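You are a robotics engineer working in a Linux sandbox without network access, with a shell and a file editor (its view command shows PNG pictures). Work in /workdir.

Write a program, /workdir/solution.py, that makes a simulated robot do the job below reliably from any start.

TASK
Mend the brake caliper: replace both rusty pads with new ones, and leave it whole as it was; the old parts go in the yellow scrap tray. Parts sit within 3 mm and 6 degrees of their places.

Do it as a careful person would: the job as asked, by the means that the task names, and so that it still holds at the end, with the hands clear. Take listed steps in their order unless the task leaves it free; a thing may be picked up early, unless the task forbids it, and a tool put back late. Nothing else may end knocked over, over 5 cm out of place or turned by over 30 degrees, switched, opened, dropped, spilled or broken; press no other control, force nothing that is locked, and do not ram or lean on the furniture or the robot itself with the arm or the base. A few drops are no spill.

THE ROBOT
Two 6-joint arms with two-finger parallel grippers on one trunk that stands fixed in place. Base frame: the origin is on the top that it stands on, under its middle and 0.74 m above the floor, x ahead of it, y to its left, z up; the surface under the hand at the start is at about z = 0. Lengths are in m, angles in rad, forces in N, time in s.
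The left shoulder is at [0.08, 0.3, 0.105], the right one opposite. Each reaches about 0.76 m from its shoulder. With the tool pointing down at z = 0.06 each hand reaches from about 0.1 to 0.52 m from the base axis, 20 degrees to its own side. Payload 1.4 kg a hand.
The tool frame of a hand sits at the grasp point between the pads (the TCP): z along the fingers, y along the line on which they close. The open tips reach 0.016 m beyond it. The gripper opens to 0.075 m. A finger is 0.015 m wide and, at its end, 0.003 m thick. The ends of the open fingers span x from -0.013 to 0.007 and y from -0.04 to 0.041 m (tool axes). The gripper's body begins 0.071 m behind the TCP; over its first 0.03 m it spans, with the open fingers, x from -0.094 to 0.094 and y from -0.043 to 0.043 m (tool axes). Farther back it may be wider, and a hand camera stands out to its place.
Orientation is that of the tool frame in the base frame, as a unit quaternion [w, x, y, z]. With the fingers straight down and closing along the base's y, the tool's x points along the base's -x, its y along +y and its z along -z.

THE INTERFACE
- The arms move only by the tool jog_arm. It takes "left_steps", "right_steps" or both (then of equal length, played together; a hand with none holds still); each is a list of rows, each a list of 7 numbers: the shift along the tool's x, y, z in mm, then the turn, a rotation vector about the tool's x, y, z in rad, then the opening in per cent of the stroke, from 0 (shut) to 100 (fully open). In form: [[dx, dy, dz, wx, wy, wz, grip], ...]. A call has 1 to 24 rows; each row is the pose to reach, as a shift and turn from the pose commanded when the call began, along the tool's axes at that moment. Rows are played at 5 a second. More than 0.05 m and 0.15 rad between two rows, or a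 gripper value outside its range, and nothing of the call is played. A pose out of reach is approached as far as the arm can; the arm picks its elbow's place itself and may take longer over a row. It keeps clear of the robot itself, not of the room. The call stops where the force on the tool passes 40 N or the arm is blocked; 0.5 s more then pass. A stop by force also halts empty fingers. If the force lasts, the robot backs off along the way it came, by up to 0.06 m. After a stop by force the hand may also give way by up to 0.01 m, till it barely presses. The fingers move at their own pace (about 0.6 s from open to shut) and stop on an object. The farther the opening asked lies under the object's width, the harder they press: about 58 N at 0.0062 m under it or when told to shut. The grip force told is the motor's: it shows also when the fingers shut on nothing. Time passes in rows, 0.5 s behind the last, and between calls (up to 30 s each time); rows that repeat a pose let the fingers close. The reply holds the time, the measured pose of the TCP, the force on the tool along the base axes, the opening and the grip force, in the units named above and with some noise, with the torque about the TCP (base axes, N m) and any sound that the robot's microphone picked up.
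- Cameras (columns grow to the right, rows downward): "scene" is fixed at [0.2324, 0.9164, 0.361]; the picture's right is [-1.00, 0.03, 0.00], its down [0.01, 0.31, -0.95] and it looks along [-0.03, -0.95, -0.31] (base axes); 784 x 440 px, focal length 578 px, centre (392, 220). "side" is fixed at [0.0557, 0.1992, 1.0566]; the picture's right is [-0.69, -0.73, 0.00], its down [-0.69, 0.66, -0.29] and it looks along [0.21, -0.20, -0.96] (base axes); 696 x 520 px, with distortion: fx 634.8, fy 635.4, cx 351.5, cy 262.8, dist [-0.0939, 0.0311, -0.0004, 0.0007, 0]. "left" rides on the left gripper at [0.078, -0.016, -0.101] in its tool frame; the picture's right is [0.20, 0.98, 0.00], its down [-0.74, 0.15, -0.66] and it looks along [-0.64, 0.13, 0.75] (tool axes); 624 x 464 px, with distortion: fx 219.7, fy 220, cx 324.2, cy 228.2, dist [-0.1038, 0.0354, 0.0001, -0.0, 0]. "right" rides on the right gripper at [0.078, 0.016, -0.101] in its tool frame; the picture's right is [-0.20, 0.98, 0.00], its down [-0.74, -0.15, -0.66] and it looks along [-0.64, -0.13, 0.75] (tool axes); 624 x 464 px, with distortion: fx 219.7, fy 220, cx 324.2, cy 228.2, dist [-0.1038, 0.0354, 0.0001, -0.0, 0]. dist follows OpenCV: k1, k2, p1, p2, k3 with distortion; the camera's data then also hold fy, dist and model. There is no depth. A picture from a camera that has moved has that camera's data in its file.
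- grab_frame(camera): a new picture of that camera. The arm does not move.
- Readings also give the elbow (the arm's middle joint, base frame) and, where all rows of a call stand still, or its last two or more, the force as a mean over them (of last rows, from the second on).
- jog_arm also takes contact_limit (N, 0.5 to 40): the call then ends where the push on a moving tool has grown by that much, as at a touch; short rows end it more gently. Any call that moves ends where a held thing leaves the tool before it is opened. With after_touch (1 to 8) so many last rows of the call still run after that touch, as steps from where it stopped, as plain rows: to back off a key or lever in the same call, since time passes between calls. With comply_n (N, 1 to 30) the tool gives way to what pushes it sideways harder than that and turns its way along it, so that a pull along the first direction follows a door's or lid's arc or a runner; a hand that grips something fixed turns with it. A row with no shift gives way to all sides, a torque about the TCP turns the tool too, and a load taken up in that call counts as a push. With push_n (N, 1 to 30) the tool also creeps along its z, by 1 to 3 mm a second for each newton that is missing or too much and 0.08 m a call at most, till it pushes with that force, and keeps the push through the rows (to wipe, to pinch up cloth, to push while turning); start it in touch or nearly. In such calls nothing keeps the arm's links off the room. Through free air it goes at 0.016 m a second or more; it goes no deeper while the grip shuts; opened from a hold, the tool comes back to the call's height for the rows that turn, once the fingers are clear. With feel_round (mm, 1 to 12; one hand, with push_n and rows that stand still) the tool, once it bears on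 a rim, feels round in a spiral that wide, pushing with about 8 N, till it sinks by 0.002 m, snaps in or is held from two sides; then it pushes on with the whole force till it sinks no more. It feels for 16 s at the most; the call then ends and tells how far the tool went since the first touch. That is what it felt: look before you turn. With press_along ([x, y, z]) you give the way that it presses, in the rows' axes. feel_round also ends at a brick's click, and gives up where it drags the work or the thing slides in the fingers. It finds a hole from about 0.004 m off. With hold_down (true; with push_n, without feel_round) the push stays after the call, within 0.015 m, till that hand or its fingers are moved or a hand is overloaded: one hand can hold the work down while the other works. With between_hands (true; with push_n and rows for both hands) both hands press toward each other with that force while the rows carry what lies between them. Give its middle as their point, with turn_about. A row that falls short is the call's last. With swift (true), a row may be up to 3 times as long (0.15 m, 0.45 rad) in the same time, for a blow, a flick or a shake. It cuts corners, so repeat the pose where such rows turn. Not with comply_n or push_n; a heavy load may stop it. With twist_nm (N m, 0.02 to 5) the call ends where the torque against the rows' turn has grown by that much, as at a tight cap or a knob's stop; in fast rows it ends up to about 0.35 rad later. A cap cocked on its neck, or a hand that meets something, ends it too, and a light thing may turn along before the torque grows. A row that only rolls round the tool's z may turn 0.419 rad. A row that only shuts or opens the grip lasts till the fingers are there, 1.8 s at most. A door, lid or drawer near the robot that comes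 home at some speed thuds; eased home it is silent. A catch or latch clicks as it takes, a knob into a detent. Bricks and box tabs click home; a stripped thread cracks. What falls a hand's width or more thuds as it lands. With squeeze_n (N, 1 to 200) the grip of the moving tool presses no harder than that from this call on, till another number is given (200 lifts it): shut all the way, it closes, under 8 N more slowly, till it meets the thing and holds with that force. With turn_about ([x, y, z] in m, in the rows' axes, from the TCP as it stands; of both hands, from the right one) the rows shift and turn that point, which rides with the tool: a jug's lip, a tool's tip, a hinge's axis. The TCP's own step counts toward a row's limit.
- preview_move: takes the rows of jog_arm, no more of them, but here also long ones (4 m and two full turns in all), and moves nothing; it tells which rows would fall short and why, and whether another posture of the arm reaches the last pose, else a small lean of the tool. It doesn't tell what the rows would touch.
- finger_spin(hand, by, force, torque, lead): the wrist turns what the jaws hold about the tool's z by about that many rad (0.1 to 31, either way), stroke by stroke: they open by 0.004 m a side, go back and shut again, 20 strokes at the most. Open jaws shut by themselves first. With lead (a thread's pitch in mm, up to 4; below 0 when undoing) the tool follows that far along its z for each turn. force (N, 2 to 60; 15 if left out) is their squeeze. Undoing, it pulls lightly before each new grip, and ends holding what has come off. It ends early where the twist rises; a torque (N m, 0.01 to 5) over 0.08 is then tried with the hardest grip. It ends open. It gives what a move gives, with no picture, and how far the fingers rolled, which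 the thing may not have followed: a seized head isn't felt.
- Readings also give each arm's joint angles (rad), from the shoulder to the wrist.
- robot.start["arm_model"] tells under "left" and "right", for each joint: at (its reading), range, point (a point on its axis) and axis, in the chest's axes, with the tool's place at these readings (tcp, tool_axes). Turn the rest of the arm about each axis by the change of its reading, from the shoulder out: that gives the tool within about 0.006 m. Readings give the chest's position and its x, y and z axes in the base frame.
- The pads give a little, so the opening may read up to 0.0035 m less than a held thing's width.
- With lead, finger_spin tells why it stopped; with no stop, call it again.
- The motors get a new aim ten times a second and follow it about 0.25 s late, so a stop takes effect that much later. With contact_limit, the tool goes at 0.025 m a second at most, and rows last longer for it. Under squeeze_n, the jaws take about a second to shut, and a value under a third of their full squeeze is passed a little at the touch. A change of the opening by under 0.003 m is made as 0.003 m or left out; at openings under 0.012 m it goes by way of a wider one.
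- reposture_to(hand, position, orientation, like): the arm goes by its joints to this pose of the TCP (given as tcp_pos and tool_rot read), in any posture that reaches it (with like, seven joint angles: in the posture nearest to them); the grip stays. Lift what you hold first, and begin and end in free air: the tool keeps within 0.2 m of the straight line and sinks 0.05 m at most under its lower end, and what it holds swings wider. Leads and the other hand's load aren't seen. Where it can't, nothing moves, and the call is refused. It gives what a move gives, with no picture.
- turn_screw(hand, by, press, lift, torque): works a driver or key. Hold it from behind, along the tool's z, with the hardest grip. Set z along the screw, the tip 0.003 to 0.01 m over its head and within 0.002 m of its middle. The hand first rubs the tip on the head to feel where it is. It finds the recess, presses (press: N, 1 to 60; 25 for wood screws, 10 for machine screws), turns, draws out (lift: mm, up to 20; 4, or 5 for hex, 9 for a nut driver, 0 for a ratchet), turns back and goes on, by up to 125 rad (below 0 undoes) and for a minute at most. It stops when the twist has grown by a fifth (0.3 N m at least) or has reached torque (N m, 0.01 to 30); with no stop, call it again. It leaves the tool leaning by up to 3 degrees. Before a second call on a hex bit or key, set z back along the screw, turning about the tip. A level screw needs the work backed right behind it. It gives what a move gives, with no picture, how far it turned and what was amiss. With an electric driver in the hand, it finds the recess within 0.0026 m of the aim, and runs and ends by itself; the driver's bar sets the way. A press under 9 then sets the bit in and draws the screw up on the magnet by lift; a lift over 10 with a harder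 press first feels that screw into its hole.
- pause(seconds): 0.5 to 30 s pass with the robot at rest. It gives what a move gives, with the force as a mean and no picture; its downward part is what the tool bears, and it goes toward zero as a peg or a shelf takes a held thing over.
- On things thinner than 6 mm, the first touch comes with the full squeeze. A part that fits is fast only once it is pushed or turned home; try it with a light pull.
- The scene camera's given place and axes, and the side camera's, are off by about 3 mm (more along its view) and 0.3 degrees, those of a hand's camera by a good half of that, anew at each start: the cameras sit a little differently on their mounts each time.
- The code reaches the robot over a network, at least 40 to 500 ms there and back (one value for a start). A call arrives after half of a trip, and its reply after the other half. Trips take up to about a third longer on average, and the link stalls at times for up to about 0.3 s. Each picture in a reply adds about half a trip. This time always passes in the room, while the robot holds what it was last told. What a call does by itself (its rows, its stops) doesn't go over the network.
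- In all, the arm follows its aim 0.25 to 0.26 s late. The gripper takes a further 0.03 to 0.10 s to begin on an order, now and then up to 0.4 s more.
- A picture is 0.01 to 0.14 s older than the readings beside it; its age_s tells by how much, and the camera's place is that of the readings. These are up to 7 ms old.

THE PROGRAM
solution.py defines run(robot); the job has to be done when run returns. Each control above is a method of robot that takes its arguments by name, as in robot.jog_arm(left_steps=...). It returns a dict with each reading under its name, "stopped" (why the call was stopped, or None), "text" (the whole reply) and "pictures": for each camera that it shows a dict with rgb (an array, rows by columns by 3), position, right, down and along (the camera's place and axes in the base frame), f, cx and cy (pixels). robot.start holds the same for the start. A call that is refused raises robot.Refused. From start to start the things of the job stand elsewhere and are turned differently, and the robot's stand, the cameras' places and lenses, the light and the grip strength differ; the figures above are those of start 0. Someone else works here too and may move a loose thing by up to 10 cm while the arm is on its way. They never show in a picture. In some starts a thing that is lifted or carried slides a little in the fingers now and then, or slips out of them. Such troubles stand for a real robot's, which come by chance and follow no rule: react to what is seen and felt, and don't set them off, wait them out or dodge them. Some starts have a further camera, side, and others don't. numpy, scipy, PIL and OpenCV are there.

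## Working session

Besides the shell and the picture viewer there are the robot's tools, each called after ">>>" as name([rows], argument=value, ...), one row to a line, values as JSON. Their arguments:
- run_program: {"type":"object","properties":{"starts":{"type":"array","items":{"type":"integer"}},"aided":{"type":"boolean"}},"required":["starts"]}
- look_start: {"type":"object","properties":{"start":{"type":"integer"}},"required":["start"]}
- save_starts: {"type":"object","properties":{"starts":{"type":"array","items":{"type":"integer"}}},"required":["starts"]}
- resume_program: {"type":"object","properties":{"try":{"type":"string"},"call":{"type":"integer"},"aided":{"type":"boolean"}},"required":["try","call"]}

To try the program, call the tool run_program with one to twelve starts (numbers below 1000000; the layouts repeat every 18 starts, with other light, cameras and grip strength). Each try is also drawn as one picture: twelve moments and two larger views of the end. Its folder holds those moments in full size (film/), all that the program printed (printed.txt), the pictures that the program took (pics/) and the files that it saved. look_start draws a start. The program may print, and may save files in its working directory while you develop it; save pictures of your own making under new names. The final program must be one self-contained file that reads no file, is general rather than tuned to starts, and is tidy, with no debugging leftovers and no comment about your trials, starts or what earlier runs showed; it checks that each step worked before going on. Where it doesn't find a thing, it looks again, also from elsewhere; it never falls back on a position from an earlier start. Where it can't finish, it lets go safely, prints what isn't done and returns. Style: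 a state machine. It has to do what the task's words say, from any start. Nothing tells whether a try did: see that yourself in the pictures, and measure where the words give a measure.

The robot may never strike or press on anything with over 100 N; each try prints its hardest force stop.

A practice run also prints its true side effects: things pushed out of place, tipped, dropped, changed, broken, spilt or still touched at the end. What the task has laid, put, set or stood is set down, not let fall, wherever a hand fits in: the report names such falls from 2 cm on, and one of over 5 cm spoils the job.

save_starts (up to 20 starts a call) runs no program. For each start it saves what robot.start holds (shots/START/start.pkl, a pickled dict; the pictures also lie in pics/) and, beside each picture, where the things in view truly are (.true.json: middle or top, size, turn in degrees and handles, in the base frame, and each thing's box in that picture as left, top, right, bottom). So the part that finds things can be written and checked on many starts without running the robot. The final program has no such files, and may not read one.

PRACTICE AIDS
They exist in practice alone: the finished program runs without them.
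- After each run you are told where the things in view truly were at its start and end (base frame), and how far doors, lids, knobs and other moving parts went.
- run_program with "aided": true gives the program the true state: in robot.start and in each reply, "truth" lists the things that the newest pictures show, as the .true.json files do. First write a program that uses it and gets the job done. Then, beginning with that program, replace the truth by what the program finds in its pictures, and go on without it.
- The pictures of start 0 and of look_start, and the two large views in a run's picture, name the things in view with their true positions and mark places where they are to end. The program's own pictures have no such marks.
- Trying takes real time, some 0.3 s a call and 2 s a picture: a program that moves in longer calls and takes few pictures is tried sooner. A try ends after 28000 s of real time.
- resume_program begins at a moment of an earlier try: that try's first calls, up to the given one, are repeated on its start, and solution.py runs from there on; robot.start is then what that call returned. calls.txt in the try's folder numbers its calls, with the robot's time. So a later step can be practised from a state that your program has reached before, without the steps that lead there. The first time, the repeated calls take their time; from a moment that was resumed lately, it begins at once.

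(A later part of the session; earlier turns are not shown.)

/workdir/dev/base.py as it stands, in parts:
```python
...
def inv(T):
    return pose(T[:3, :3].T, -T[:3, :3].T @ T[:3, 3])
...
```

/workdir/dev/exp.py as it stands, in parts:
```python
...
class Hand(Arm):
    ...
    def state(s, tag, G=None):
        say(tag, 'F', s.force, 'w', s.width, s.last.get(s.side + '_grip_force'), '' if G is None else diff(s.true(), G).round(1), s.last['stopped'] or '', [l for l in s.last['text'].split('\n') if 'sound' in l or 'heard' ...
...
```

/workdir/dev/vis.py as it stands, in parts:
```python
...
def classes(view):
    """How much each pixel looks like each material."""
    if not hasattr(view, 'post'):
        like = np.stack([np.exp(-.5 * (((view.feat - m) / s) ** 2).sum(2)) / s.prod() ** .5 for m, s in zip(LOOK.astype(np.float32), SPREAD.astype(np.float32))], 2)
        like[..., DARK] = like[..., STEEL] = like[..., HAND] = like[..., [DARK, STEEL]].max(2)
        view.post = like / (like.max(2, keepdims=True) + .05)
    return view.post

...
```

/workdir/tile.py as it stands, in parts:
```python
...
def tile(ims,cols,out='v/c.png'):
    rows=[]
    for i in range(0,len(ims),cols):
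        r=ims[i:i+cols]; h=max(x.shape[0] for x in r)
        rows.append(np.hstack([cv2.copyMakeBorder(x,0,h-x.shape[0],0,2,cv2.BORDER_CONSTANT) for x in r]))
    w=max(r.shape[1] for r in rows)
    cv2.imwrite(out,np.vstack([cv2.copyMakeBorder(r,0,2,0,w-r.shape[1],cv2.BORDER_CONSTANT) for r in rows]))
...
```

View /workdir/v/c.png

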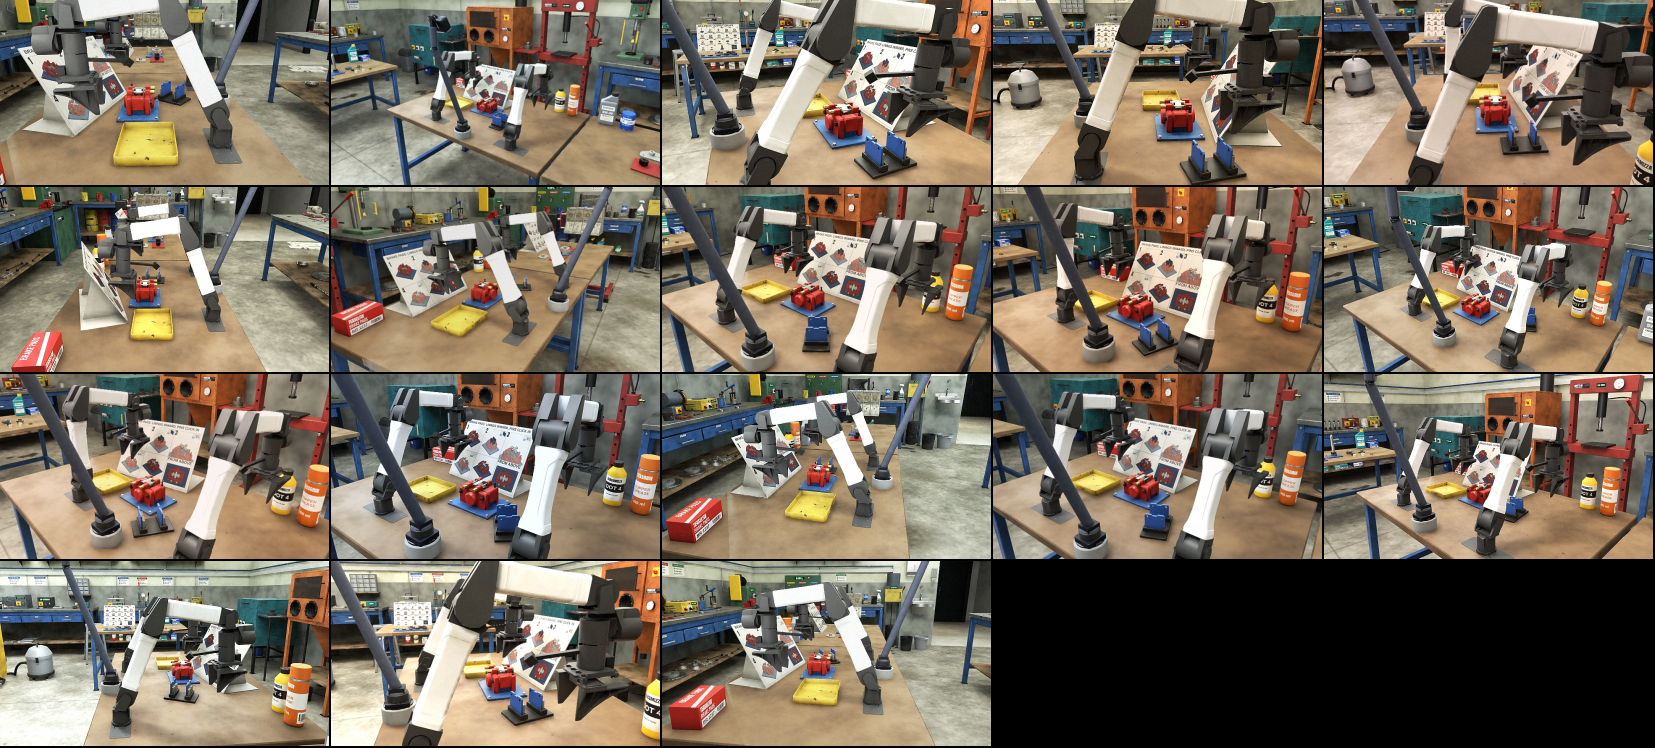

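```bash
mkdir -p /workdir/src; cd /workdir; cat > src/a_geometry.py <<'EOF'
"""Replace both rusty pads of the brake caliper with the new ones.

The left hand draws the pins back until they hang in the near lugs, sets the spring
aside and lays the old pads in the tray. The right hand stands each new pad on the
table so that the left one can take it the right way round and lower it into the
caliper. Then the spring goes back and the pins are pressed home.

Every thing is found by fitting its shape to the pictures of the hand cameras; the same
fits tell how far each arm truly is from its readings. Lengths are in millimetres.
"""
import itertools
from collections import namedtuple

import cv2
import numpy as np
from scipy.spatial import ConvexHull
from scipy.spatial.transform import Rotation

# ----------------------------------------------------------------------------- poses


def rotation(vector):
    return cv2.Rodrigues(np.asarray(vector, float))[0]


def turn_of(matrix):
    return Rotation.from_matrix(matrix[:3, :3]).as_rotvec()


def nearest_rotation(columns):
    u, _, vt = np.linalg.svd(np.array(columns, float).T)
    return u @ vt


def pose(axes=np.eye(3), place=(0, 0, 0)):
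    result = np.eye(4)
    result[:3, :3], result[:3, 3] = axes, place
    return result


def at(x=0., y=0., z=0., yaw=0., pitch=0., roll=0.):
    """The pose with this place and these angles in degrees."""
    return pose(Rotation.from_euler('ZYX', [yaw, pitch, roll], degrees=True).as_matrix(), (x, y, z))


def inverse(frame):
    return pose(frame[:3, :3].T, -frame[:3, :3].T @ frame[:3, 3])


def apply(frame, points):
    return np.asarray(points, float) @ frame[:3, :3].T + frame[:3, 3]


def offset(frame, origin):
    """Shift and rotation vector that lead from origin to frame."""
    return np.r_[frame[:3, 3] - origin[:3, 3], turn_of(frame @ inverse(origin))]


def nudged(frame, change):
    """The frame shifted, and turned about its own origin, by an offset."""
    return pose(rotation(change[3:]) @ frame[:3, :3], frame[:3, 3] + change[:3])


def distance(frame, other):
    return np.linalg.norm(frame[:3, 3] - other[:3, 3])


def angle(frame, other):
    return np.degrees(np.linalg.norm(offset(frame, other)[3:]))


def yaw_of(frame):
    return np.degrees(np.arctan2(frame[1, 0], frame[0, 0]))


def tool_at(point, heading, tilt, touch=(0, 0, 0)):
    """Tool pose with its point `touch` at `point`: fingers down, then tilted towards `heading`."""
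    return at(*point, yaw=heading, pitch=180 - tilt) @ at(*-np.array(touch, float))


EOF
cat > src/b_shapes.py <<'EOF'
# ---------------------------------------------------------------------------- shapes

RED, BLUE, YELLOW, RUST, STEEL, DARK, TABLE, LINING, HAND = range(9)
# Redness, yellowness and log brightness of each material, and their spreads.
COLOUR = np.array([[.55, .05, -.5], [-.25, -.24, -.5], [.06, .45, -.3], [.24, .28, -.8], [0, .01, -.1],
                   [0, .02, -1.6], [.10, .12, -.45], [.05, .09, -.9], [0, .01, -1.4]], np.float32)
SPREAD = np.array([[.17, .08, .6], [.10, .09, .6], [.07, .13, .6], [.06, .08, .6], [.03, .035, .45],
                   [.05, .06, .7], [.045, .05, .35], [.04, .05, .6], [.03, .04, .5]], np.float32)
SIGNS = (-1, 1)
AXES = {'x': [0, 1, 2], 'y': [1, 0, 2], 'z': [1, 2, 0]}


def block(x, y, z, chamfer=0.):
    """Corners of a box that spans these three ranges."""
    ranges = np.sort(np.array([x, y, z], float))
    return np.array([ranges[range(3), ends] + chamfer * (1 - 2 * np.array(ends)) * (np.arange(3) != keep)
                     for ends in itertools.product((0, 1), repeat=3) for keep in range(3 if chamfer else 1)])


def prism(axis, span, outline):
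    return np.array([[h, u, v] for h in span for u, v in outline], float)[:, AXES[axis]]


def lathe(axis, centre, profile, sides, phase=0.):
    turns = phase + np.arange(sides) * 2 * np.pi / sides
    return np.vstack([prism(axis, [h], centre + r * np.c_[np.cos(turns), np.sin(turns)]) for h, r in profile])


def placed(parts, frame):
    return [(apply(frame, corners), material) for corners, material in parts]


def caliper_parts():
    """Origin on the table under the middle; the pins run along x and are drawn towards -x."""
    parts = [(block((-75, 75), (-100, 100), (0, 8), 1.5), BLUE),
             (lathe('z', (31.9, -54), [(76, 4.6), (94.1, 4.6)], 10), DARK)]
    for s in SIGNS:
        parts += [(block((s * 22.2, s * 42), (-66, 66), (8, 76), 4), RED),
                  (block((-23, 23), (s * 35, s * 68), (30, 78), 4), RED),
                  (lathe('x', (0, 48), [(s * 39, 25), (s * 51.5, 25), (s * 56, 20.5)], 24), RED),
                  (lathe('x', (s * 53.1, 57.2), [(-40, 6.8), (-48.7, 6.8)], 6), DARK)]
        for t in SIGNS:
            lug = [(t * 24 + u * y, z) for u in SIGNS for y, z in ((8, 70), (8, 91.8), (7.3, 93.6), (5.5, 94.3))]
            parts += [(prism('x', (s * 22.3, s * 42), lug), RED),
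                      (lathe('z', (s * 65.2, t * 90.3), [(8, 6.9), (10.3, 6.9)], 12), STEEL),
                      (lathe('z', (s * 65.2, t * 90.3), [(8, 5.8), (14.1, 5.8)], 6), STEEL)]
    return parts


def pad_parts(paint, lining):
    """Origin at the foot of the back plate, the lining towards +x."""
    plate = [(s * y, z) for s in SIGNS for y, z in ((32, 0), (34, 2), (34, 62))]
    parts = [(prism('x', (0, 5), plate), paint)]
    for s in SIGNS:
        ear = [(s * y, z) for y, z in ((8, 61), (8, 62), (10, 66), (29.7, 66), (34, 61.8), (34, 61))]
        parts += [(prism('x', (0, 5), ear), paint), (block((3, 15), (s * 1.9, s * 30), (2, 42)), lining)]
    return parts


def pin_parts():
    """Origin at the end of the head, the shaft along +x."""
    return [(lathe('x', (0, 0), [(0, 6.2), (1, 7.2), (15.5, 7.2), (16.5, 6.2)], 6, np.pi / 6), YELLOW),
            (lathe('x', (0, 0), [(16.5, 6.1), (17.7, 6.1)], 12), STEEL),
            (lathe('x', (0, 0), [(16.5, 2.1), (99, 2.1), (103, 1)], 12), STEEL)]


def spring_parts():
    """Origin under the middle, level with the feet of the wings; the bar runs along x."""
    wing = [(0, 12.5), (8.1, 12.5), (18, 1.5), (32.1, 1.5), (36.1, 5.2)]
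    return [(block((-24.9, 24.9), (-7, 7), (12, 13)), STEEL)] + [
        (prism('x', (-9.9, 9.9), [(s * y, z - below) for y, z in stretch for below in (0, 1)]), STEEL)
        for s in SIGNS for stretch in zip(wing, wing[1:])]


def holder_parts():
    parts = [(block((-70, 70), (-45, 45), (0, 10), 1.5), DARK)]
    for slot, s in itertools.product((-35, 35), SIGNS):
        parts += [(block((slot + s * 8.1, slot + s * 13), (-39.3, 39.3), (3, 25)), DARK),
                  (block((slot - 9, slot + 9), (s * 35.7, s * 39.3), (3, 25)), DARK)]
    return parts


def tray_parts():
    parts = [(block((-77, 77), (-97, 97), (0, 4)), YELLOW)]
    for s in SIGNS:
        parts += [(block((s * 77, s * 80), (-97, 97), (0, 28)), YELLOW),
                  (block((-77, 77), (s * 97, s * 100), (0, 28)), YELLOW)]
    return parts


def finger_parts(side, material):
    """One finger of the shut gripper, in the tool frame."""
    sections = [[(x, side * y, z) for x, outer in ((5.2, thick), (web, thin)) for y in (inner, outer)]
                for z, web, inner, thick, thin in ((16, -5.9, .4, 3.7, 3.7), (-3.8, -21.9, .3, 6, 3.6),
                                                   (-50, -65, 3.6, 23.4, 8), (-71, -94, 3.6, 23.4, 8))]
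    return [(np.array(near + far), m) for near, far, m in zip(sections, sections[1:], (material, material, HAND))]


class Body:
    """A rigid shape of convex parts, with points along its edges for fitting it to pictures."""

    def __init__(self, parts, pitch=2.):
        self.parts = parts
        self.corners = np.vstack([corners for corners, _ in parts])
        self.materials = np.array([material for _, material in parts])
        self.middle = (self.corners.min(0) + self.corners.max(0)) / 2
        self.radius = np.linalg.norm(self.corners - self.middle, axis=1).max()
        planes, first, samples = [], [], []
        for corners, _ in parts:
            hull = ConvexHull(corners)
            normals = hull.equations[:, :3]
            first.append(len(planes))
            planes += list(np.unique(hull.equations.round(4), axis=0))
            for face, (triangle, neighbours) in enumerate(zip(hull.simplices, hull.neighbors)):
                for opposite, other in enumerate(neighbours):
                    if other > face and normals[face] @ normals[other] < .9995:
                        a, b = corners[np.delete(triangle, opposite)]
                        length = np.linalg.norm(b - a)
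                        count = int(length / pitch + .5)
                        samples += [(a + (b - a) * (k + .5) / count, (b - a) / length, normals[face], normals[other])
                                    for k in range(count)]
        self.planes, self.first = np.array(planes, np.float32), np.array(first)
        self.points, self.directions, self.normals_a, self.normals_b = np.array(samples).transpose(1, 0, 2)

    def cast(self, frame, rays):
        """Depth, material and face number where the camera's rays meet the body standing at frame."""
        depth, material, face = np.full(len(rays), np.inf), np.full(len(rays), -1), np.full(len(rays), -1)
        centre = apply(frame, self.middle)
        near = np.flatnonzero(centre @ centre - (rays @ centre) ** 2 / (rays ** 2).sum(1) < self.radius ** 2)
        if len(near):
            eye = inverse(frame)[:3, 3].astype(np.float32)
            slope = self.planes[:, :3] @ (rays[near] @ frame[:3, :3]).T.astype(np.float32)
            slope[slope == 0] = 1e-9
            crossing = -(self.planes[:, :3] @ eye + self.planes[:, 3])[:, None] / slope
            inward = np.where(slope < 0, crossing, -np.inf)
            enter = np.maximum.reduceat(inward, self.first)
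            leave = np.minimum.reduceat(np.where(slope > 0, crossing, np.inf), self.first)
            enter[(enter > leave) | (enter <= 0)] = np.inf
            nearest = enter.min(0)
            hit = np.isfinite(nearest)
            depth[near] = nearest
            material[near] = np.where(hit, self.materials[enter.argmin(0)], -1)
            face[near] = np.where(hit, (inward == nearest).argmax(0), -1)
        return depth, material, face


CALIPER, HOLDER, TRAY = Body(caliper_parts(), 3), Body(holder_parts(), 3), Body(tray_parts(), 4)
OLD_PAD, NEW_PAD = Body(pad_parts(RUST, DARK)), Body(pad_parts(BLUE, LINING))
PIN, SPRING = Body(pin_parts(), 1.5), Body(spring_parts(), 1.5)
FINGERS = {side: Body(finger_parts(side, HAND), 20) for side in SIGNS}
PALM = Body([(block((-94, 30), (-60, 60), (-130, -74)), HAND)], 20)

# Where the parts belong, in the frame of the caliper or the holder.
PAD_SEATS = {-1: at(-21.5, 0, 30), 1: at(21.5, 0, 30, yaw=180)}
PIN_SEATS = {side: at(-59.7, side * 24, 87.5) for side in SIGNS}
SPRING_SEAT = at(z=81)
HOLDER_SEATS = [at(-42.5, 0, 10), at(27.5, 0, 10)]


EOF
cat > src/c_vision.py <<'EOF'
# ---------------------------------------------------------------------------- vision
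# Poses are in the camera's frame here; a scene is a list of (body, pose).

Fit = namedtuple('Fit', 'pose quality count information')
OWN_FACES = 10000


class View:
    """A picture with its lens and the colour features of its pixels."""

    def __init__(self, picture):
        self.image = picture['rgb'].astype(np.float32) / 255
        self.size = np.array(self.image.shape[1::-1])
        self.lens = np.array([[picture['f'], 0, picture['cx'] - .5],
                              [0, picture.get('fy', picture['f']), picture['cy'] - .5], [0, 0, 1]])
        self.distortion = np.array(picture.get('dist', np.zeros(5)), float)
        soft = cv2.GaussianBlur(self.image, (0, 0), .6) + .03
        r, g, b = cv2.split(soft)
        self.features = np.dstack([(r - g) / (r + g), (g - b) / (g + b), np.log(soft.max(2))])
        like = np.dstack([np.exp(-.5 * (((self.features - colour) / spread) ** 2).sum(2)) / spread.prod() ** .5
                          for colour, spread in zip(COLOUR, SPREAD)])
        like[..., [DARK, STEEL, HAND]] = like[..., [DARK, STEEL]].max(2, keepdims=True)
        self.classes = like / (like.max(2, keepdims=True) + .05)

    def project(self, points):
        x = points[..., :2] / np.maximum(points[..., 2:], 1)
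        r2 = np.minimum((x ** 2).sum(-1, keepdims=True), 6)
        k1, k2, p1, p2, k3 = self.distortion
        x = (x * (1 + r2 * (k1 + r2 * (k2 + r2 * k3)))
             + 2 * x[..., :1] * x[..., 1:] * [p1, p2] + (r2 + 2 * x ** 2) * [p2, p1])
        return x * self.lens.diagonal()[:2] + self.lens[:2, 2]

    def rays(self, pixels):
        x = cv2.undistortPointsIter(np.asarray(pixels, float).reshape(-1, 1, 2), self.lens, self.distortion,
                                    None, None, (cv2.TERM_CRITERIA_COUNT, 20, 0)).reshape(-1, 2)
        return np.c_[x, np.ones(len(x))]

    def shows(self, pixels, margin=3):
        return ((pixels > margin) & (pixels < self.size - 1 - margin)).all(-1)

    def likeness(self, points, materials):
        """How well the picture shows these materials at the points (any leading axes), from 0 to 1."""
        pixels = self.project(points)
        column, row = np.moveaxis(np.clip(pixels + .5, 0, self.size - 1).astype(int), -1, 0)
        weights = np.bincount(materials)[materials] ** -.5
        return np.where(self.shows(pixels, 0), self.classes[row, column, materials], .3) @ weights / weights.sum()


def cast(scene, rays):
    """Depth, material and face number of what each ray meets first."""
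    depth, material, face = np.full(len(rays), np.inf), np.full(len(rays), TABLE), np.full(len(rays), -1)
    for number, (body, frame) in enumerate(scene):
        d, m, f = body.cast(frame, rays)
        nearer = d < depth
        depth[nearer], material[nearer], face[nearer] = d[nearer], m[nearer], f[nearer] + OWN_FACES * number
    return depth, material, face


def visible_edges(view, body, frame, others):
    """The body's edge points in sight, their pixels and normals, and the materials on either side."""
    scene = [(body, frame)] + others
    points, sight = apply(frame, body.points), body.points - inverse(frame)[:3, 3]
    front_a, front_b = (body.normals_a * sight).sum(1) < 0, (body.normals_b * sight).sum(1) < 0
    sharp = (body.normals_a * body.normals_b).sum(1) < .88
    pixels = view.project(points)
    keep = np.flatnonzero(((front_a != front_b) | (front_a & sharp)) & view.shows(pixels) & (points[:, 2] > 20))
    keep = keep[cast(scene, points[keep] / points[keep, 2:])[0] > points[keep, 2] - .4]
    if len(keep) < 10:
        return None
    pixels = pixels[keep]
    tangents = view.project(points[keep] + .1 * body.directions[keep] @ frame[:3, :3].T) - pixels
    normals = tangents[:, ::-1] * [1, -1] / (np.linalg.norm(tangents, axis=1, keepdims=True) + 1e-12)
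    _, material, face = cast(scene, view.rays(np.vstack([pixels - 1.5 * normals, pixels + 1.5 * normals])))
    material, face = material.reshape(2, -1).T, face.reshape(2, -1).T
    real = (face[:, 0] != face[:, 1]) & (material != HAND).all(1)
    return (body.points[keep][real], pixels[real], normals[real], material[real]) if real.sum() >= 10 else None


def find_steps(view, pixels, normals, materials, reach):
    """Per edge point: the way along its normal to the step in colour, its strength, and if two materials meet."""
    ways = np.arange(-reach - 1, reach + 1.01, .5)
    lines = pixels[:, None] + ways[:, None] * normals[:, None]
    grids = [(lines + side * normals[:, None, ::-1] * [1, -1]).astype(np.float32) for side in (-1, 0, 1)]
    features, colours = (sum(cv2.remap(image, grid, None, cv2.INTER_LINEAR, borderMode=cv2.BORDER_REPLICATE)
                             for grid in grids) / 3 for image in (view.features, view.image))
    ways = ways[2:-2]
    size = np.linalg.norm(colours[:, 3:-1] - colours[:, 1:-3], axis=2)
    scale = np.array([1, 1, .25])
    wanted = (COLOUR[materials[:, 1]] - COLOUR[materials[:, 0]]) * scale
    contrast = np.linalg.norm(wanted, axis=1, keepdims=True)
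    agreement = np.einsum('nkc,nc->nk', (features[:, 4:] - features[:, :-4]) * scale, wanted / (contrast + 1e-9))
    distinct = contrast > .15
    score = np.where(distinct, np.sqrt(np.maximum(agreement, 0) * size), size / 2)
    rows = np.arange(len(pixels))
    best = (score * np.exp(-.5 * (ways / (.9 * reach)) ** 2)).argmax(1)
    for climb in (True, True, False):
        best = np.clip(best, 1, len(ways) - 2)
        before, peak, after = around = np.stack([size[rows, best + k] for k in (-1, 0, 1)])
        if climb:
            best += around.argmax(0) - 1
    way = ways[best] + .25 * np.clip((after - before) / np.maximum(2 * peak - before - after, 1e-6), -1, 1)
    strength = np.clip((score[rows, best] - .015) / .06, 0, 1) * (peak >= np.maximum(before, after))
    return way, strength, distinct[:, 0]


def centred_offset(body, frame, origin):
    """The offset between two poses of a body, taken at its middle."""
    return offset(frame @ at(*body.middle), origin @ at(*body.middle))


def fit(view, body, frame, others, expected, covariance, reaches=(8, 5, 3, 2, 2)):
    """Move a body from frame until its edges lie on the picture's, held near `expected` by the covariance."""
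    prior = np.linalg.inv(covariance)
    for reach in reaches:
        edges = visible_edges(view, body, frame, others)
        if edges is None:
            return Fit(frame, 0., 0, np.zeros((6, 6)))
        local, pixels, normals, materials = edges
        way, strength, distinct = find_steps(view, pixels, normals, materials, reach)
        strength = strength * np.where(distinct, 1, .5 if reach <= 3 else 0)
        goals = pixels + way[:, None] * normals
        for step in range(4):
            points, centre = apply(frame, local), apply(frame, body.middle)
            pixels = view.project(points)
            misses = ((goals - pixels) * normals).sum(1)
            slopes = np.stack([((view.project(points + .01 * axis) - pixels) * normals).sum(1) / .01
                               for axis in np.eye(3)], 1)
            slopes = np.hstack([slopes, np.cross(points - centre, slopes)])
            tolerance = max(.5, .4 * reach / (1 + step))
            weighted = slopes.T * strength / (1 + (misses / tolerance) ** 2) ** 2 / (4 * tolerance) ** 2
            information = weighted @ slopes
            change = np.linalg.solve(information + prior,
                                     weighted @ misses - prior @ centred_offset(body, frame, expected))
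            frame = nudged(frame @ at(*body.middle), change) @ at(*-body.middle)
    matched = (np.abs(misses) < 1) & (strength > .2)
    return Fit(frame, matched[distinct].sum() / max(distinct.sum(), 10), matched.sum(), information)


def template(view, body, frame, others, rim=True, samples=500):
    """Points and materials of the body's surface in sight, and of a rim of its background."""
    corners = view.project(apply(frame, body.corners))
    border = .12 * np.ptp(corners, axis=0)
    low, high = np.maximum(corners.min(0) - border, 0), np.minimum(corners.max(0) + border, view.size - 1)
    if (high - low).min() < 4:
        return None
    pitch = max(1., np.sqrt((high - low).prod() / samples))
    columns, rows = np.meshgrid(np.arange(low[0], high[0], pitch), np.arange(low[1], high[1], pitch))
    rays = view.rays(np.c_[columns.ravel(), rows.ravel()])
    depth, material, face = cast([(body, frame)] + others, rays)
    own = (face >= 0) & (face < OWN_FACES)
    if own.sum() < 15:
        return None
    grown = cv2.dilate(own.reshape(rows.shape).astype(np.uint8), np.ones((5, 5))).ravel() > 0
    around = grown & (face < 0) & rim
    depth[around] = np.median(depth[own])
    keep = own | around
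    return rays[keep] * depth[keep, None], material[keep]


def search(view, body, guesses, shifts, others, rim=True):
    """Each guess with the shift that matches the picture's colours best, as (likeness, pose), best first."""
    found = []
    for guess in guesses:
        pattern = template(view, body, guess, others, rim)
        if pattern is not None:
            scores = view.likeness(pattern[0] + shifts[:, None], pattern[1])
            found.append((scores.max(), at(*shifts[scores.argmax()]) @ guess))
    return sorted(found, key=lambda entry: -entry[0])


def grid(span, pitch):
    """Level shifts within a square."""
    steps = np.arange(-(span // pitch), span // pitch + 1) * pitch
    return np.array([[x, y, 0.] for x in steps for y in steps])


def spread_of(frame, slack):
    """Covariance of a pose that may be off by `slack` (mm and degrees) along the frame's axes."""
    axes = np.kron(np.eye(2), frame[:3, :3]) * np.r_[slack[:3], np.radians(slack[3:])]
    return axes @ axes.T


EOF
```

```text
(no output)
```

```bash
cd /workdir; cat > src/d_arm.py <<'EOF'
# ------------------------------------------------------------------------------ arms

STROKE = 75.
JOINT_STIFFNESS = np.array([130, 130, 130, 12.5, 12.5, 12.5]) * 1000  # N mm per rad


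class Trouble(Exception):
    """A step did not work."""


class Belief:
    """Kalman filter. Per arm: six lasting joint offsets and six of play. Then the caliper's x, y and yaw."""

    LASTING, PLAY = np.radians([1.5, 1.5, 1.5, 2, 2, 3.5]), np.radians([.3] * 6)
    FIRST = {'left': 0, 'right': 12}
    CALIPER = slice(24, 27)

    def __init__(self):
        self.state = np.zeros(27)
        self.covariance = np.diag(np.r_[self.LASTING, self.PLAY, self.LASTING, self.PLAY, 30, 30, .2] ** 2)

    def joint_offsets(self, side):
        return self.state[self.FIRST[side]:][:12].reshape(2, 6).sum(0)

    def forget_play(self, side, travel):
        keep = np.ones(27)
        play = slice(self.FIRST[side] + 6, self.FIRST[side] + 12)
        keep[play] = .9 * np.exp(-travel / .15)
        self.state *= keep
        self.covariance *= np.outer(keep, keep)
        self.covariance[play, play] += np.diag((1 - keep[play] ** 2) * self.PLAY ** 2)

    def slopes(self, arm, point, on_caliper):
        """How a pose at this point, as the arm's camera sees it, changes with the state."""
        slopes = np.zeros((6, 27))
        slopes[:, self.FIRST[arm.side]:][:, :12] = -np.tile(arm.jacobian(arm.true_joints, point), 2)
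        if on_caliper:
            slopes[[0, 1, 5], self.CALIPER] = np.eye(3)
        return np.kron(np.eye(2), arm.camera[:3, :3].T) @ slopes

    def learn(self, slopes, covariance, surprise, information):
        """Take in a fit that moved by `surprise` from a pose expected with this covariance."""
        gain = self.covariance @ slopes.T @ np.linalg.inv(covariance)
        self.state += gain @ surprise
        self.covariance -= gain @ (covariance - np.linalg.inv(np.linalg.inv(covariance) + information)) @ gain.T


class Arm:
    """One arm. Its goals and its `pose` are true poses: the joint offsets are allowed for."""

    def __init__(self, robot, side, belief):
        self.robot, self.side, self.belief = robot, side, belief
        model, chest = robot.start['arm_model'][side], np.array(robot.start['chest position'])
        self.used = np.flatnonzero(np.linalg.norm(model['axis'], axis=1) > .5)
        self.rest, self.limits = np.array(model['at'])[self.used], np.array(model['range'])[self.used]
        self.pivots = (np.array(model['point'])[self.used] + chest) * 1000
        self.axes = np.array([model['axis'][k] / np.linalg.norm(model['axis'][k]) for k in self.used])
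        self.rest_tool = pose(nearest_rotation(model['tool_axes']), (np.array(model['tcp']) + chest) * 1000)
        sign = 1 if side == 'left' else -1
        self.mount = pose(nearest_rotation([[.2025 * sign, .9793, 0], [-.7388, .1525 * sign, -.6564],
                                            [-.6428, .1332 * sign, .7544]]), (77.7, -16 * sign, -101.4))
        self.read(robot.start)
        self.command, self.opening, self.trim = self.reading, self.width, np.zeros(6)
        self.joints_at_look = self.joints

    def read(self, reply):
        w, x, y, z = reply[self.side + '_tool_rot']
        self.reading = pose(Rotation.from_quat([x, y, z, w]).as_matrix(),
                            np.array(reply[self.side + '_tcp_pos']) * 1000)
        self.joints = np.array(reply[self.side + '_joint angles'])[self.used]
        self.width = reply[self.side + '_grip_width'] * 1000
        self.heard = str(reply.get('heard') or '')
        self.reply = reply  #D

    @property
    def true_joints(self):
        return self.joints + self.belief.joint_offsets(self.side)

    @property
    def pose(self):
        return self.chain(self.true_joints)[0] @ inverse(self.chain(self.joints)[0]) @ self.reading

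    @property
    def camera(self):
        return self.pose @ self.mount

    def chain(self, joints):
        """The tool's pose, and each joint's pivot and axis."""
        frame, pivots, axes = np.eye(4), [], []
        for pivot, axis, change in zip(self.pivots, self.axes, joints - self.rest):
            pivots.append(apply(frame, pivot))
            axes.append(frame[:3, :3] @ axis)
            turned = rotation(axis * change)
            frame = frame @ pose(turned, pivot - turned @ pivot)
        return frame @ self.rest_tool, np.array(pivots), np.array(axes)

    def jacobian(self, joints, point):
        _, pivots, axes = self.chain(joints)
        return np.vstack([np.cross(axes, point - pivots).T, axes.T])

    def solve(self, goal):
        """True joint angles for a tool pose, in the posture of the start; None if it is out of reach."""
        joints = self.rest.copy()
        outward = apply(goal, (-44, 0, -130)) - self.pivots[0]
        joints[0] = np.arctan2(outward[1], outward[0]) * self.axes[0, 2]
        tool, _, axes = self.chain(joints)
        joints[5] += offset(goal, tool)[3:] @ axes[5]
        scale = np.array([.001] * 3 + [.3] * 3)
        for _ in range(40):
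            tool = self.chain(joints)[0]
            miss = offset(goal, tool) * scale
            if np.abs(miss).max() < 1e-5:
                return (joints + np.pi) % (2 * np.pi) - np.pi
            slopes = self.jacobian(joints, tool[:3, 3]) * scale[:, None]
            change = np.linalg.solve(slopes.T @ slopes + 1e-6 * np.eye(6), slopes.T @ miss)
            joints += change * min(1, .4 / np.abs(change).max())
        return None

    def margin(self, goal):
        """Degrees left to the nearest joint limit at this pose."""
        joints = self.solve(goal)
        if joints is None:
            return -90.
        joints -= self.belief.joint_offsets(self.side)
        return np.degrees(min((joints - self.limits[:, 0]).min(), (self.limits[:, 1] - joints).min()))

    def give(self, direction):
        """Millimetres that the tool gives way for each newton along this direction."""
        levers = direction @ self.jacobian(self.joints, self.reading[:3, 3])[:3]
        return (levers ** 2 / JOINT_STIFFNESS).sum()

    def aim(self, goal, force=(0, 0, 0)):
        """The pose to command so that the tool comes to rest at the goal while it presses with this force."""
        joints = self.solve(goal)
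        if joints is None:
            raise Trouble(f'the {self.side} hand cannot reach a place')
        wind_up = np.asarray(force) @ self.jacobian(joints, goal[:3, 3])[:3] / JOINT_STIFFNESS
        joints = joints - self.belief.joint_offsets(self.side) + wind_up
        return self.chain(np.clip(joints, self.limits[:, 0] + .005, self.limits[:, 1] - .005))[0]

    def send(self, targets, step=30., turn=.12, **options):
        """Command these poses one after the other, along straight lines."""
        path, last = [], self.command
        for target in targets:
            way = offset(target, last)
            count = int(max(np.linalg.norm(way[:3]) / step, np.linalg.norm(way[3:]) / turn)) + 1
            path += [nudged(last, way * (k + 1) / count) for k in range(count)]
            last = target
        percent = float(np.clip(self.opening / STROKE * 100, 0, 100))
        for first in range(0, len(path), 24):
            frames = [inverse(self.command) @ frame for frame in path[first:first + 24]]
            rows = [[*frame[:3, 3].tolist(), *turn_of(frame).tolist(), percent] for frame in frames]
            reply = self.robot.jog_arm(**{self.side + '_steps': rows}, **options)
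            self.read(reply)
            self.command = self.command @ frames[-1]
            if reply['stopped']:
                self.command = self.reading
                raise Trouble(f'the {self.side} hand was stopped: {reply["stopped"]}')

    def glide(self, goal, force=(0, 0, 0), step=12.):
        """Go straight to a goal nearby."""
        self.send([nudged(self.aim(goal, force), self.trim)], step, .06)

    def settle(self, goal, within=.5, tries=3):
        """In free air, work off what the soft joints fall short of the goal."""
        for _ in range(tries):
            miss = offset(goal, self.pose)
            if np.abs(miss[:3]).max() < within and np.abs(miss[3:]).max() < .01 * within + .002:
                break
            wanted = offset(self.command, self.aim(goal)) + .7 * miss
            self.trim = np.clip(wanted, [-8] * 3 + [-.04] * 3, [8] * 3 + [.04] * 3)
            self.glide(goal)

    def travel(self, goal, height):
        """Go up to a height, across, and down to the goal."""
        start, end = (at(z=max(0, height - frame[2, 3])) @ frame for frame in (self.pose, goal))
        first, last = self.solve(start), self.solve(end)
        if first is None or last is None:
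            raise Trouble(f'the {self.side} hand cannot reach a place')
        count = int(max(distance(start, end) / 28, np.abs(last - first).max() / .1)) + 1
        across = [pose(self.chain(first + (last - first) * k)[0][:3, :3], (start + (end - start) * k)[:3, 3])
                  for k in np.linspace(0, 1, count + 1)]
        self.trim = np.zeros(6)
        self.send([self.aim(frame) for frame in across + [goal]], 32., .14)
        if distance(self.reading, self.command) > 12 or angle(self.reading, self.command) > 4:
            log('RESYNC', self.side, offset(self.reading, self.command))  #D
            self.command = self.reading
            self.glide(goal)

    def set_opening(self, opening, **options):
        self.opening = opening
        self.send([self.command] * 3, **options)

    def look(self):
        self.belief.forget_play(self.side, np.abs(self.joints - self.joints_at_look))
        self.joints_at_look = self.joints
        return View(self.robot.grab_frame(camera=self.side)['pictures'][self.side])

    def own_parts(self):
        """The hand as its own camera sees it."""
        tool = inverse(self.mount)
        return [(FINGERS[side], tool @ at(y=side * self.width / 2)) for side in SIGNS] + [(PALM, tool)]

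    def calibrate(self, view):
        """Find where the camera sits on the hand from the outline of the open fingers."""
        jaws = Body(sum((placed(finger_parts(side, DARK), at(y=side * self.width / 2)) for side in SIGNS), []), 1.5)
        tool = inverse(self.mount)
        result = fit(view, jaws, tool, [(PALM, tool)], tool, spread_of(tool, (4, 4, 4, .1, .1, .1)),
                     (8, 6, 4, 3, 2, 2, 2))
        log('calibrate', self.side, result.quality, offset(inverse(result.pose), self.mount)[:3])  #D
        if result.quality > .4:
            self.mount = inverse(result.pose)
        return result.quality > .4


EOF
cat > src/e_world.py <<'EOF'
# ------------------------------------------------------------------------- the bench

# How far a thing may be from where it is expected: x, y, z in mm and turns in degrees, along its own axes.
FIXED = (.1, .1, .1, .03, .03, .03)
ON_TABLE = (15, 15, .3, .2, .2, 10)
# Balls that fill the hand, in the tool frame: x, y, z, radius.
HAND_BALLS = np.array([(85, 0, -108, 30), (45, 0, -118, 18), (-44, 0, -120, 36), (-44, 0, -170, 60)]
                      + [(x, y, -70, 25) for x in (-75, -40, -5) for y in (-30, 30)]
                      + [(x, y, z, r) for y in (-16, 16) for x, z, r in ((-2, 6, 10), (-12, -15, 16), (-25, -38, 24))],
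                      float)
# The robot's own mast and shoulders: x, y and z ranges.
ROBOT_BOXES = np.array([[(-60, 50), (-50, 50), (0, 60)], [(-90, 25), (-25, 25), (0, 600)]]
                       + [[(0, 120), (y - 45, y + 45), (0, 160)] for y in (-300, 300)]
                       + [[(15, 105), (y - 105, y + 105), (0, 6)] for y in (-300, 300)], float)


class Thing:
    """A body on the bench. It rides with its parent, which is another thing, an arm or nothing."""

    def __init__(self, name, body, material, local=np.eye(4), parent=None, place=None):
        self.name, self.body, self.material = name, body, material
        self.local, self.parent, self.place = local, parent, place
        self.boxes = np.array([np.c_[corners.min(0), corners.max(0)] for corners, _ in body.parts])

    @property
    def pose(self):
        return self.local if self.parent is None else self.parent.pose @ self.local

    @pose.setter
    def pose(self, frame):
        self.local = frame if self.parent is None else inverse(self.parent.pose) @ frame

    def hand_to(self, parent, place):
        frame = self.pose
        self.parent, self.place = parent, place
        self.pose = frame


def box_distance(boxes, points):
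    """Distance from each point to the nearest of the boxes."""
    beyond = np.maximum(np.maximum(boxes[:, :, 0] - points[:, None], points[:, None] - boxes[:, :, 1]), 0)
    return np.linalg.norm(beyond, axis=2).min(1)


class Bench:
    """What is known of the things, and the ways of looking at them."""

    def __init__(self, belief):
        self.belief = belief
        self.things = []
        self.caliper = Thing('caliper', CALIPER, RED)

    def scene(self, arm, without=()):
        to_camera = inverse(arm.camera)
        return arm.own_parts() + [(thing.body, to_camera @ thing.pose) for thing in self.things
                                  if thing not in without and thing.place != 'lost']

    def clearance(self, balls, without=()):
        """Least gap between the balls (x, y, z, radius) and anything that is known."""
        gaps = [box_distance(ROBOT_BOXES, balls[:, :3])]
        gaps += [box_distance(thing.boxes, apply(inverse(thing.pose), balls[:, :3]))
                 for thing in self.things if thing not in without and thing.place != 'lost']
        return (np.min(gaps, axis=0) - balls[:, 3]).min()

    def hand_clearance(self, tool, without=()):
        return self.clearance(np.c_[apply(tool, HAND_BALLS[:, :3]), HAND_BALLS[:, 3]], without)

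    def sight(self, arm, view, thing, slack, good=.35, learn=False, starts=()):
        """Fit a thing to the view, from where it is expected or from other starts, and keep what is found.

        With learn, the arm's own error is taken into account and corrected too.
        """
        is_caliper = thing is self.caliper
        others = self.scene(arm, [thing])
        slopes = self.belief.slopes(arm, apply(thing.pose, thing.body.middle), is_caliper)
        expected = inverse(arm.camera) @ thing.pose
        covariance = spread_of(expected, slack) + learn * slopes @ self.belief.covariance @ slopes.T
        result = max((fit(view, thing.body, start, others, expected, covariance,
                          (10, 7, 5, 3, 2, 2) if learn else (6, 4, 3, 2, 2)) for start in starts or [expected]),
                     key=lambda found: found.quality)
        note(self, arm, view, thing, expected, result, others, good)  #D
        if result.quality < good:
            return False
        if learn:
            self.belief.learn(slopes, covariance, centred_offset(thing.body, result.pose, expected),
                              result.information)
        if is_caliper:
            x, y, yaw = self.belief.state[Belief.CALIPER]
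            thing.pose = at(x, y, yaw=np.degrees(yaw))
        else:
            thing.pose = arm.camera @ result.pose
        return True

    def track(self, arm, view, thing, slack, good=.4):
        """Sight a thing that stands on the table, searching the neighbourhood if it is not where expected."""
        if self.sight(arm, view, thing, slack, good + .1, learn=True):
            return True
        to_camera = inverse(arm.camera)
        guesses = [to_camera @ at(z=z) @ thing.pose @ at(yaw=yaw) for yaw in (-5, 0, 5) for z in (-6, 0, 6)]
        found = search(view, thing.body, guesses, grid(24, 3) @ to_camera[:3, :3].T, self.scene(arm, [thing]))
        return self.sight(arm, view, thing, slack, good, True, [start for _, start in found[:3]])

    def hot_spots(self, arm, view, thing, height, size, count):
        """Places on the bench where the view shows most of a thing's colour at this height."""
        pitch = 4
        x, y = np.meshgrid(np.arange(40, 560, pitch), np.arange(-520, 560, pitch))
        points = apply(inverse(arm.camera), np.c_[x.ravel(), y.ravel(), np.full(x.size, height)])
        pixels = view.project(points)
        heat = np.zeros(len(points), np.float32)
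        seen = np.flatnonzero(view.shows(pixels) & (points[:, 2] > 30))
        heat[seen] = view.classes[pixels[seen, 1].astype(int), pixels[seen, 0].astype(int), thing.material]
        hot = np.flatnonzero(heat > .3)
        hidden = cast(self.scene(arm, [thing]), points[hot] / points[hot, 2:])[1]
        heat[hot[(hidden == thing.material) | (hidden == HAND)]] = 0
        heat = cv2.GaussianBlur(np.where(heat > .3, heat, 0).reshape(x.shape), (0, 0), size / pitch / 3)
        spots = []
        while len(spots) < count and heat.max() > .1:
            best = heat.argmax()
            spots.append((x.flat[best], y.flat[best]))
            heat[np.hypot(x - x.flat[best], y - y.flat[best]) < size] = 0
        return spots

    def discover(self, arm, view, thing, body, lies, height, size):
        """Poses, best first, where a body with the thing's colour may be, lying in one of these ways."""
        to_camera = inverse(arm.camera)
        others = self.scene(arm, [thing] + [part for part in self.things if part.parent is thing])
        found = []
        for x, y in self.hot_spots(arm, view, thing, height, size, 3):
            guesses = [to_camera @ at(x, y) @ lie for lie in lies]
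            found += search(view, body, guesses, grid(.6 * size, .06 * size) @ to_camera[:3, :3].T, others)
        found.sort(key=lambda entry: -entry[0])
        log('discover', thing.name, [(round(float(s), 2), (arm.camera @ f)[:2, 3].round(), round(yaw_of(arm.camera @ f))) for s, f in found[:3]])  #D
        return [arm.camera @ frame for score, frame in found[:3] if score > .5]

    def is_bare(self, arm, view, centre, radius):
        """Whether the table shows empty round a point, as far as it is in sight."""
        shifts = grid(radius, 4)
        points = apply(inverse(arm.camera), shifts[np.linalg.norm(shifts, axis=1) <= radius] + [*centre[:2], 0])
        free = points[view.shows(view.project(points)) & (cast(self.scene(arm), points / points[:, 2:])[2] < 0)]
        log('bare', len(free) / len(points), view.likeness(free, np.full(len(free), TABLE)) if len(free) else 0)  #D
        return len(free) > .3 * len(points) and view.likeness(free, np.full(len(free), TABLE)) > .75


EOF
```

```text
(no output)
```

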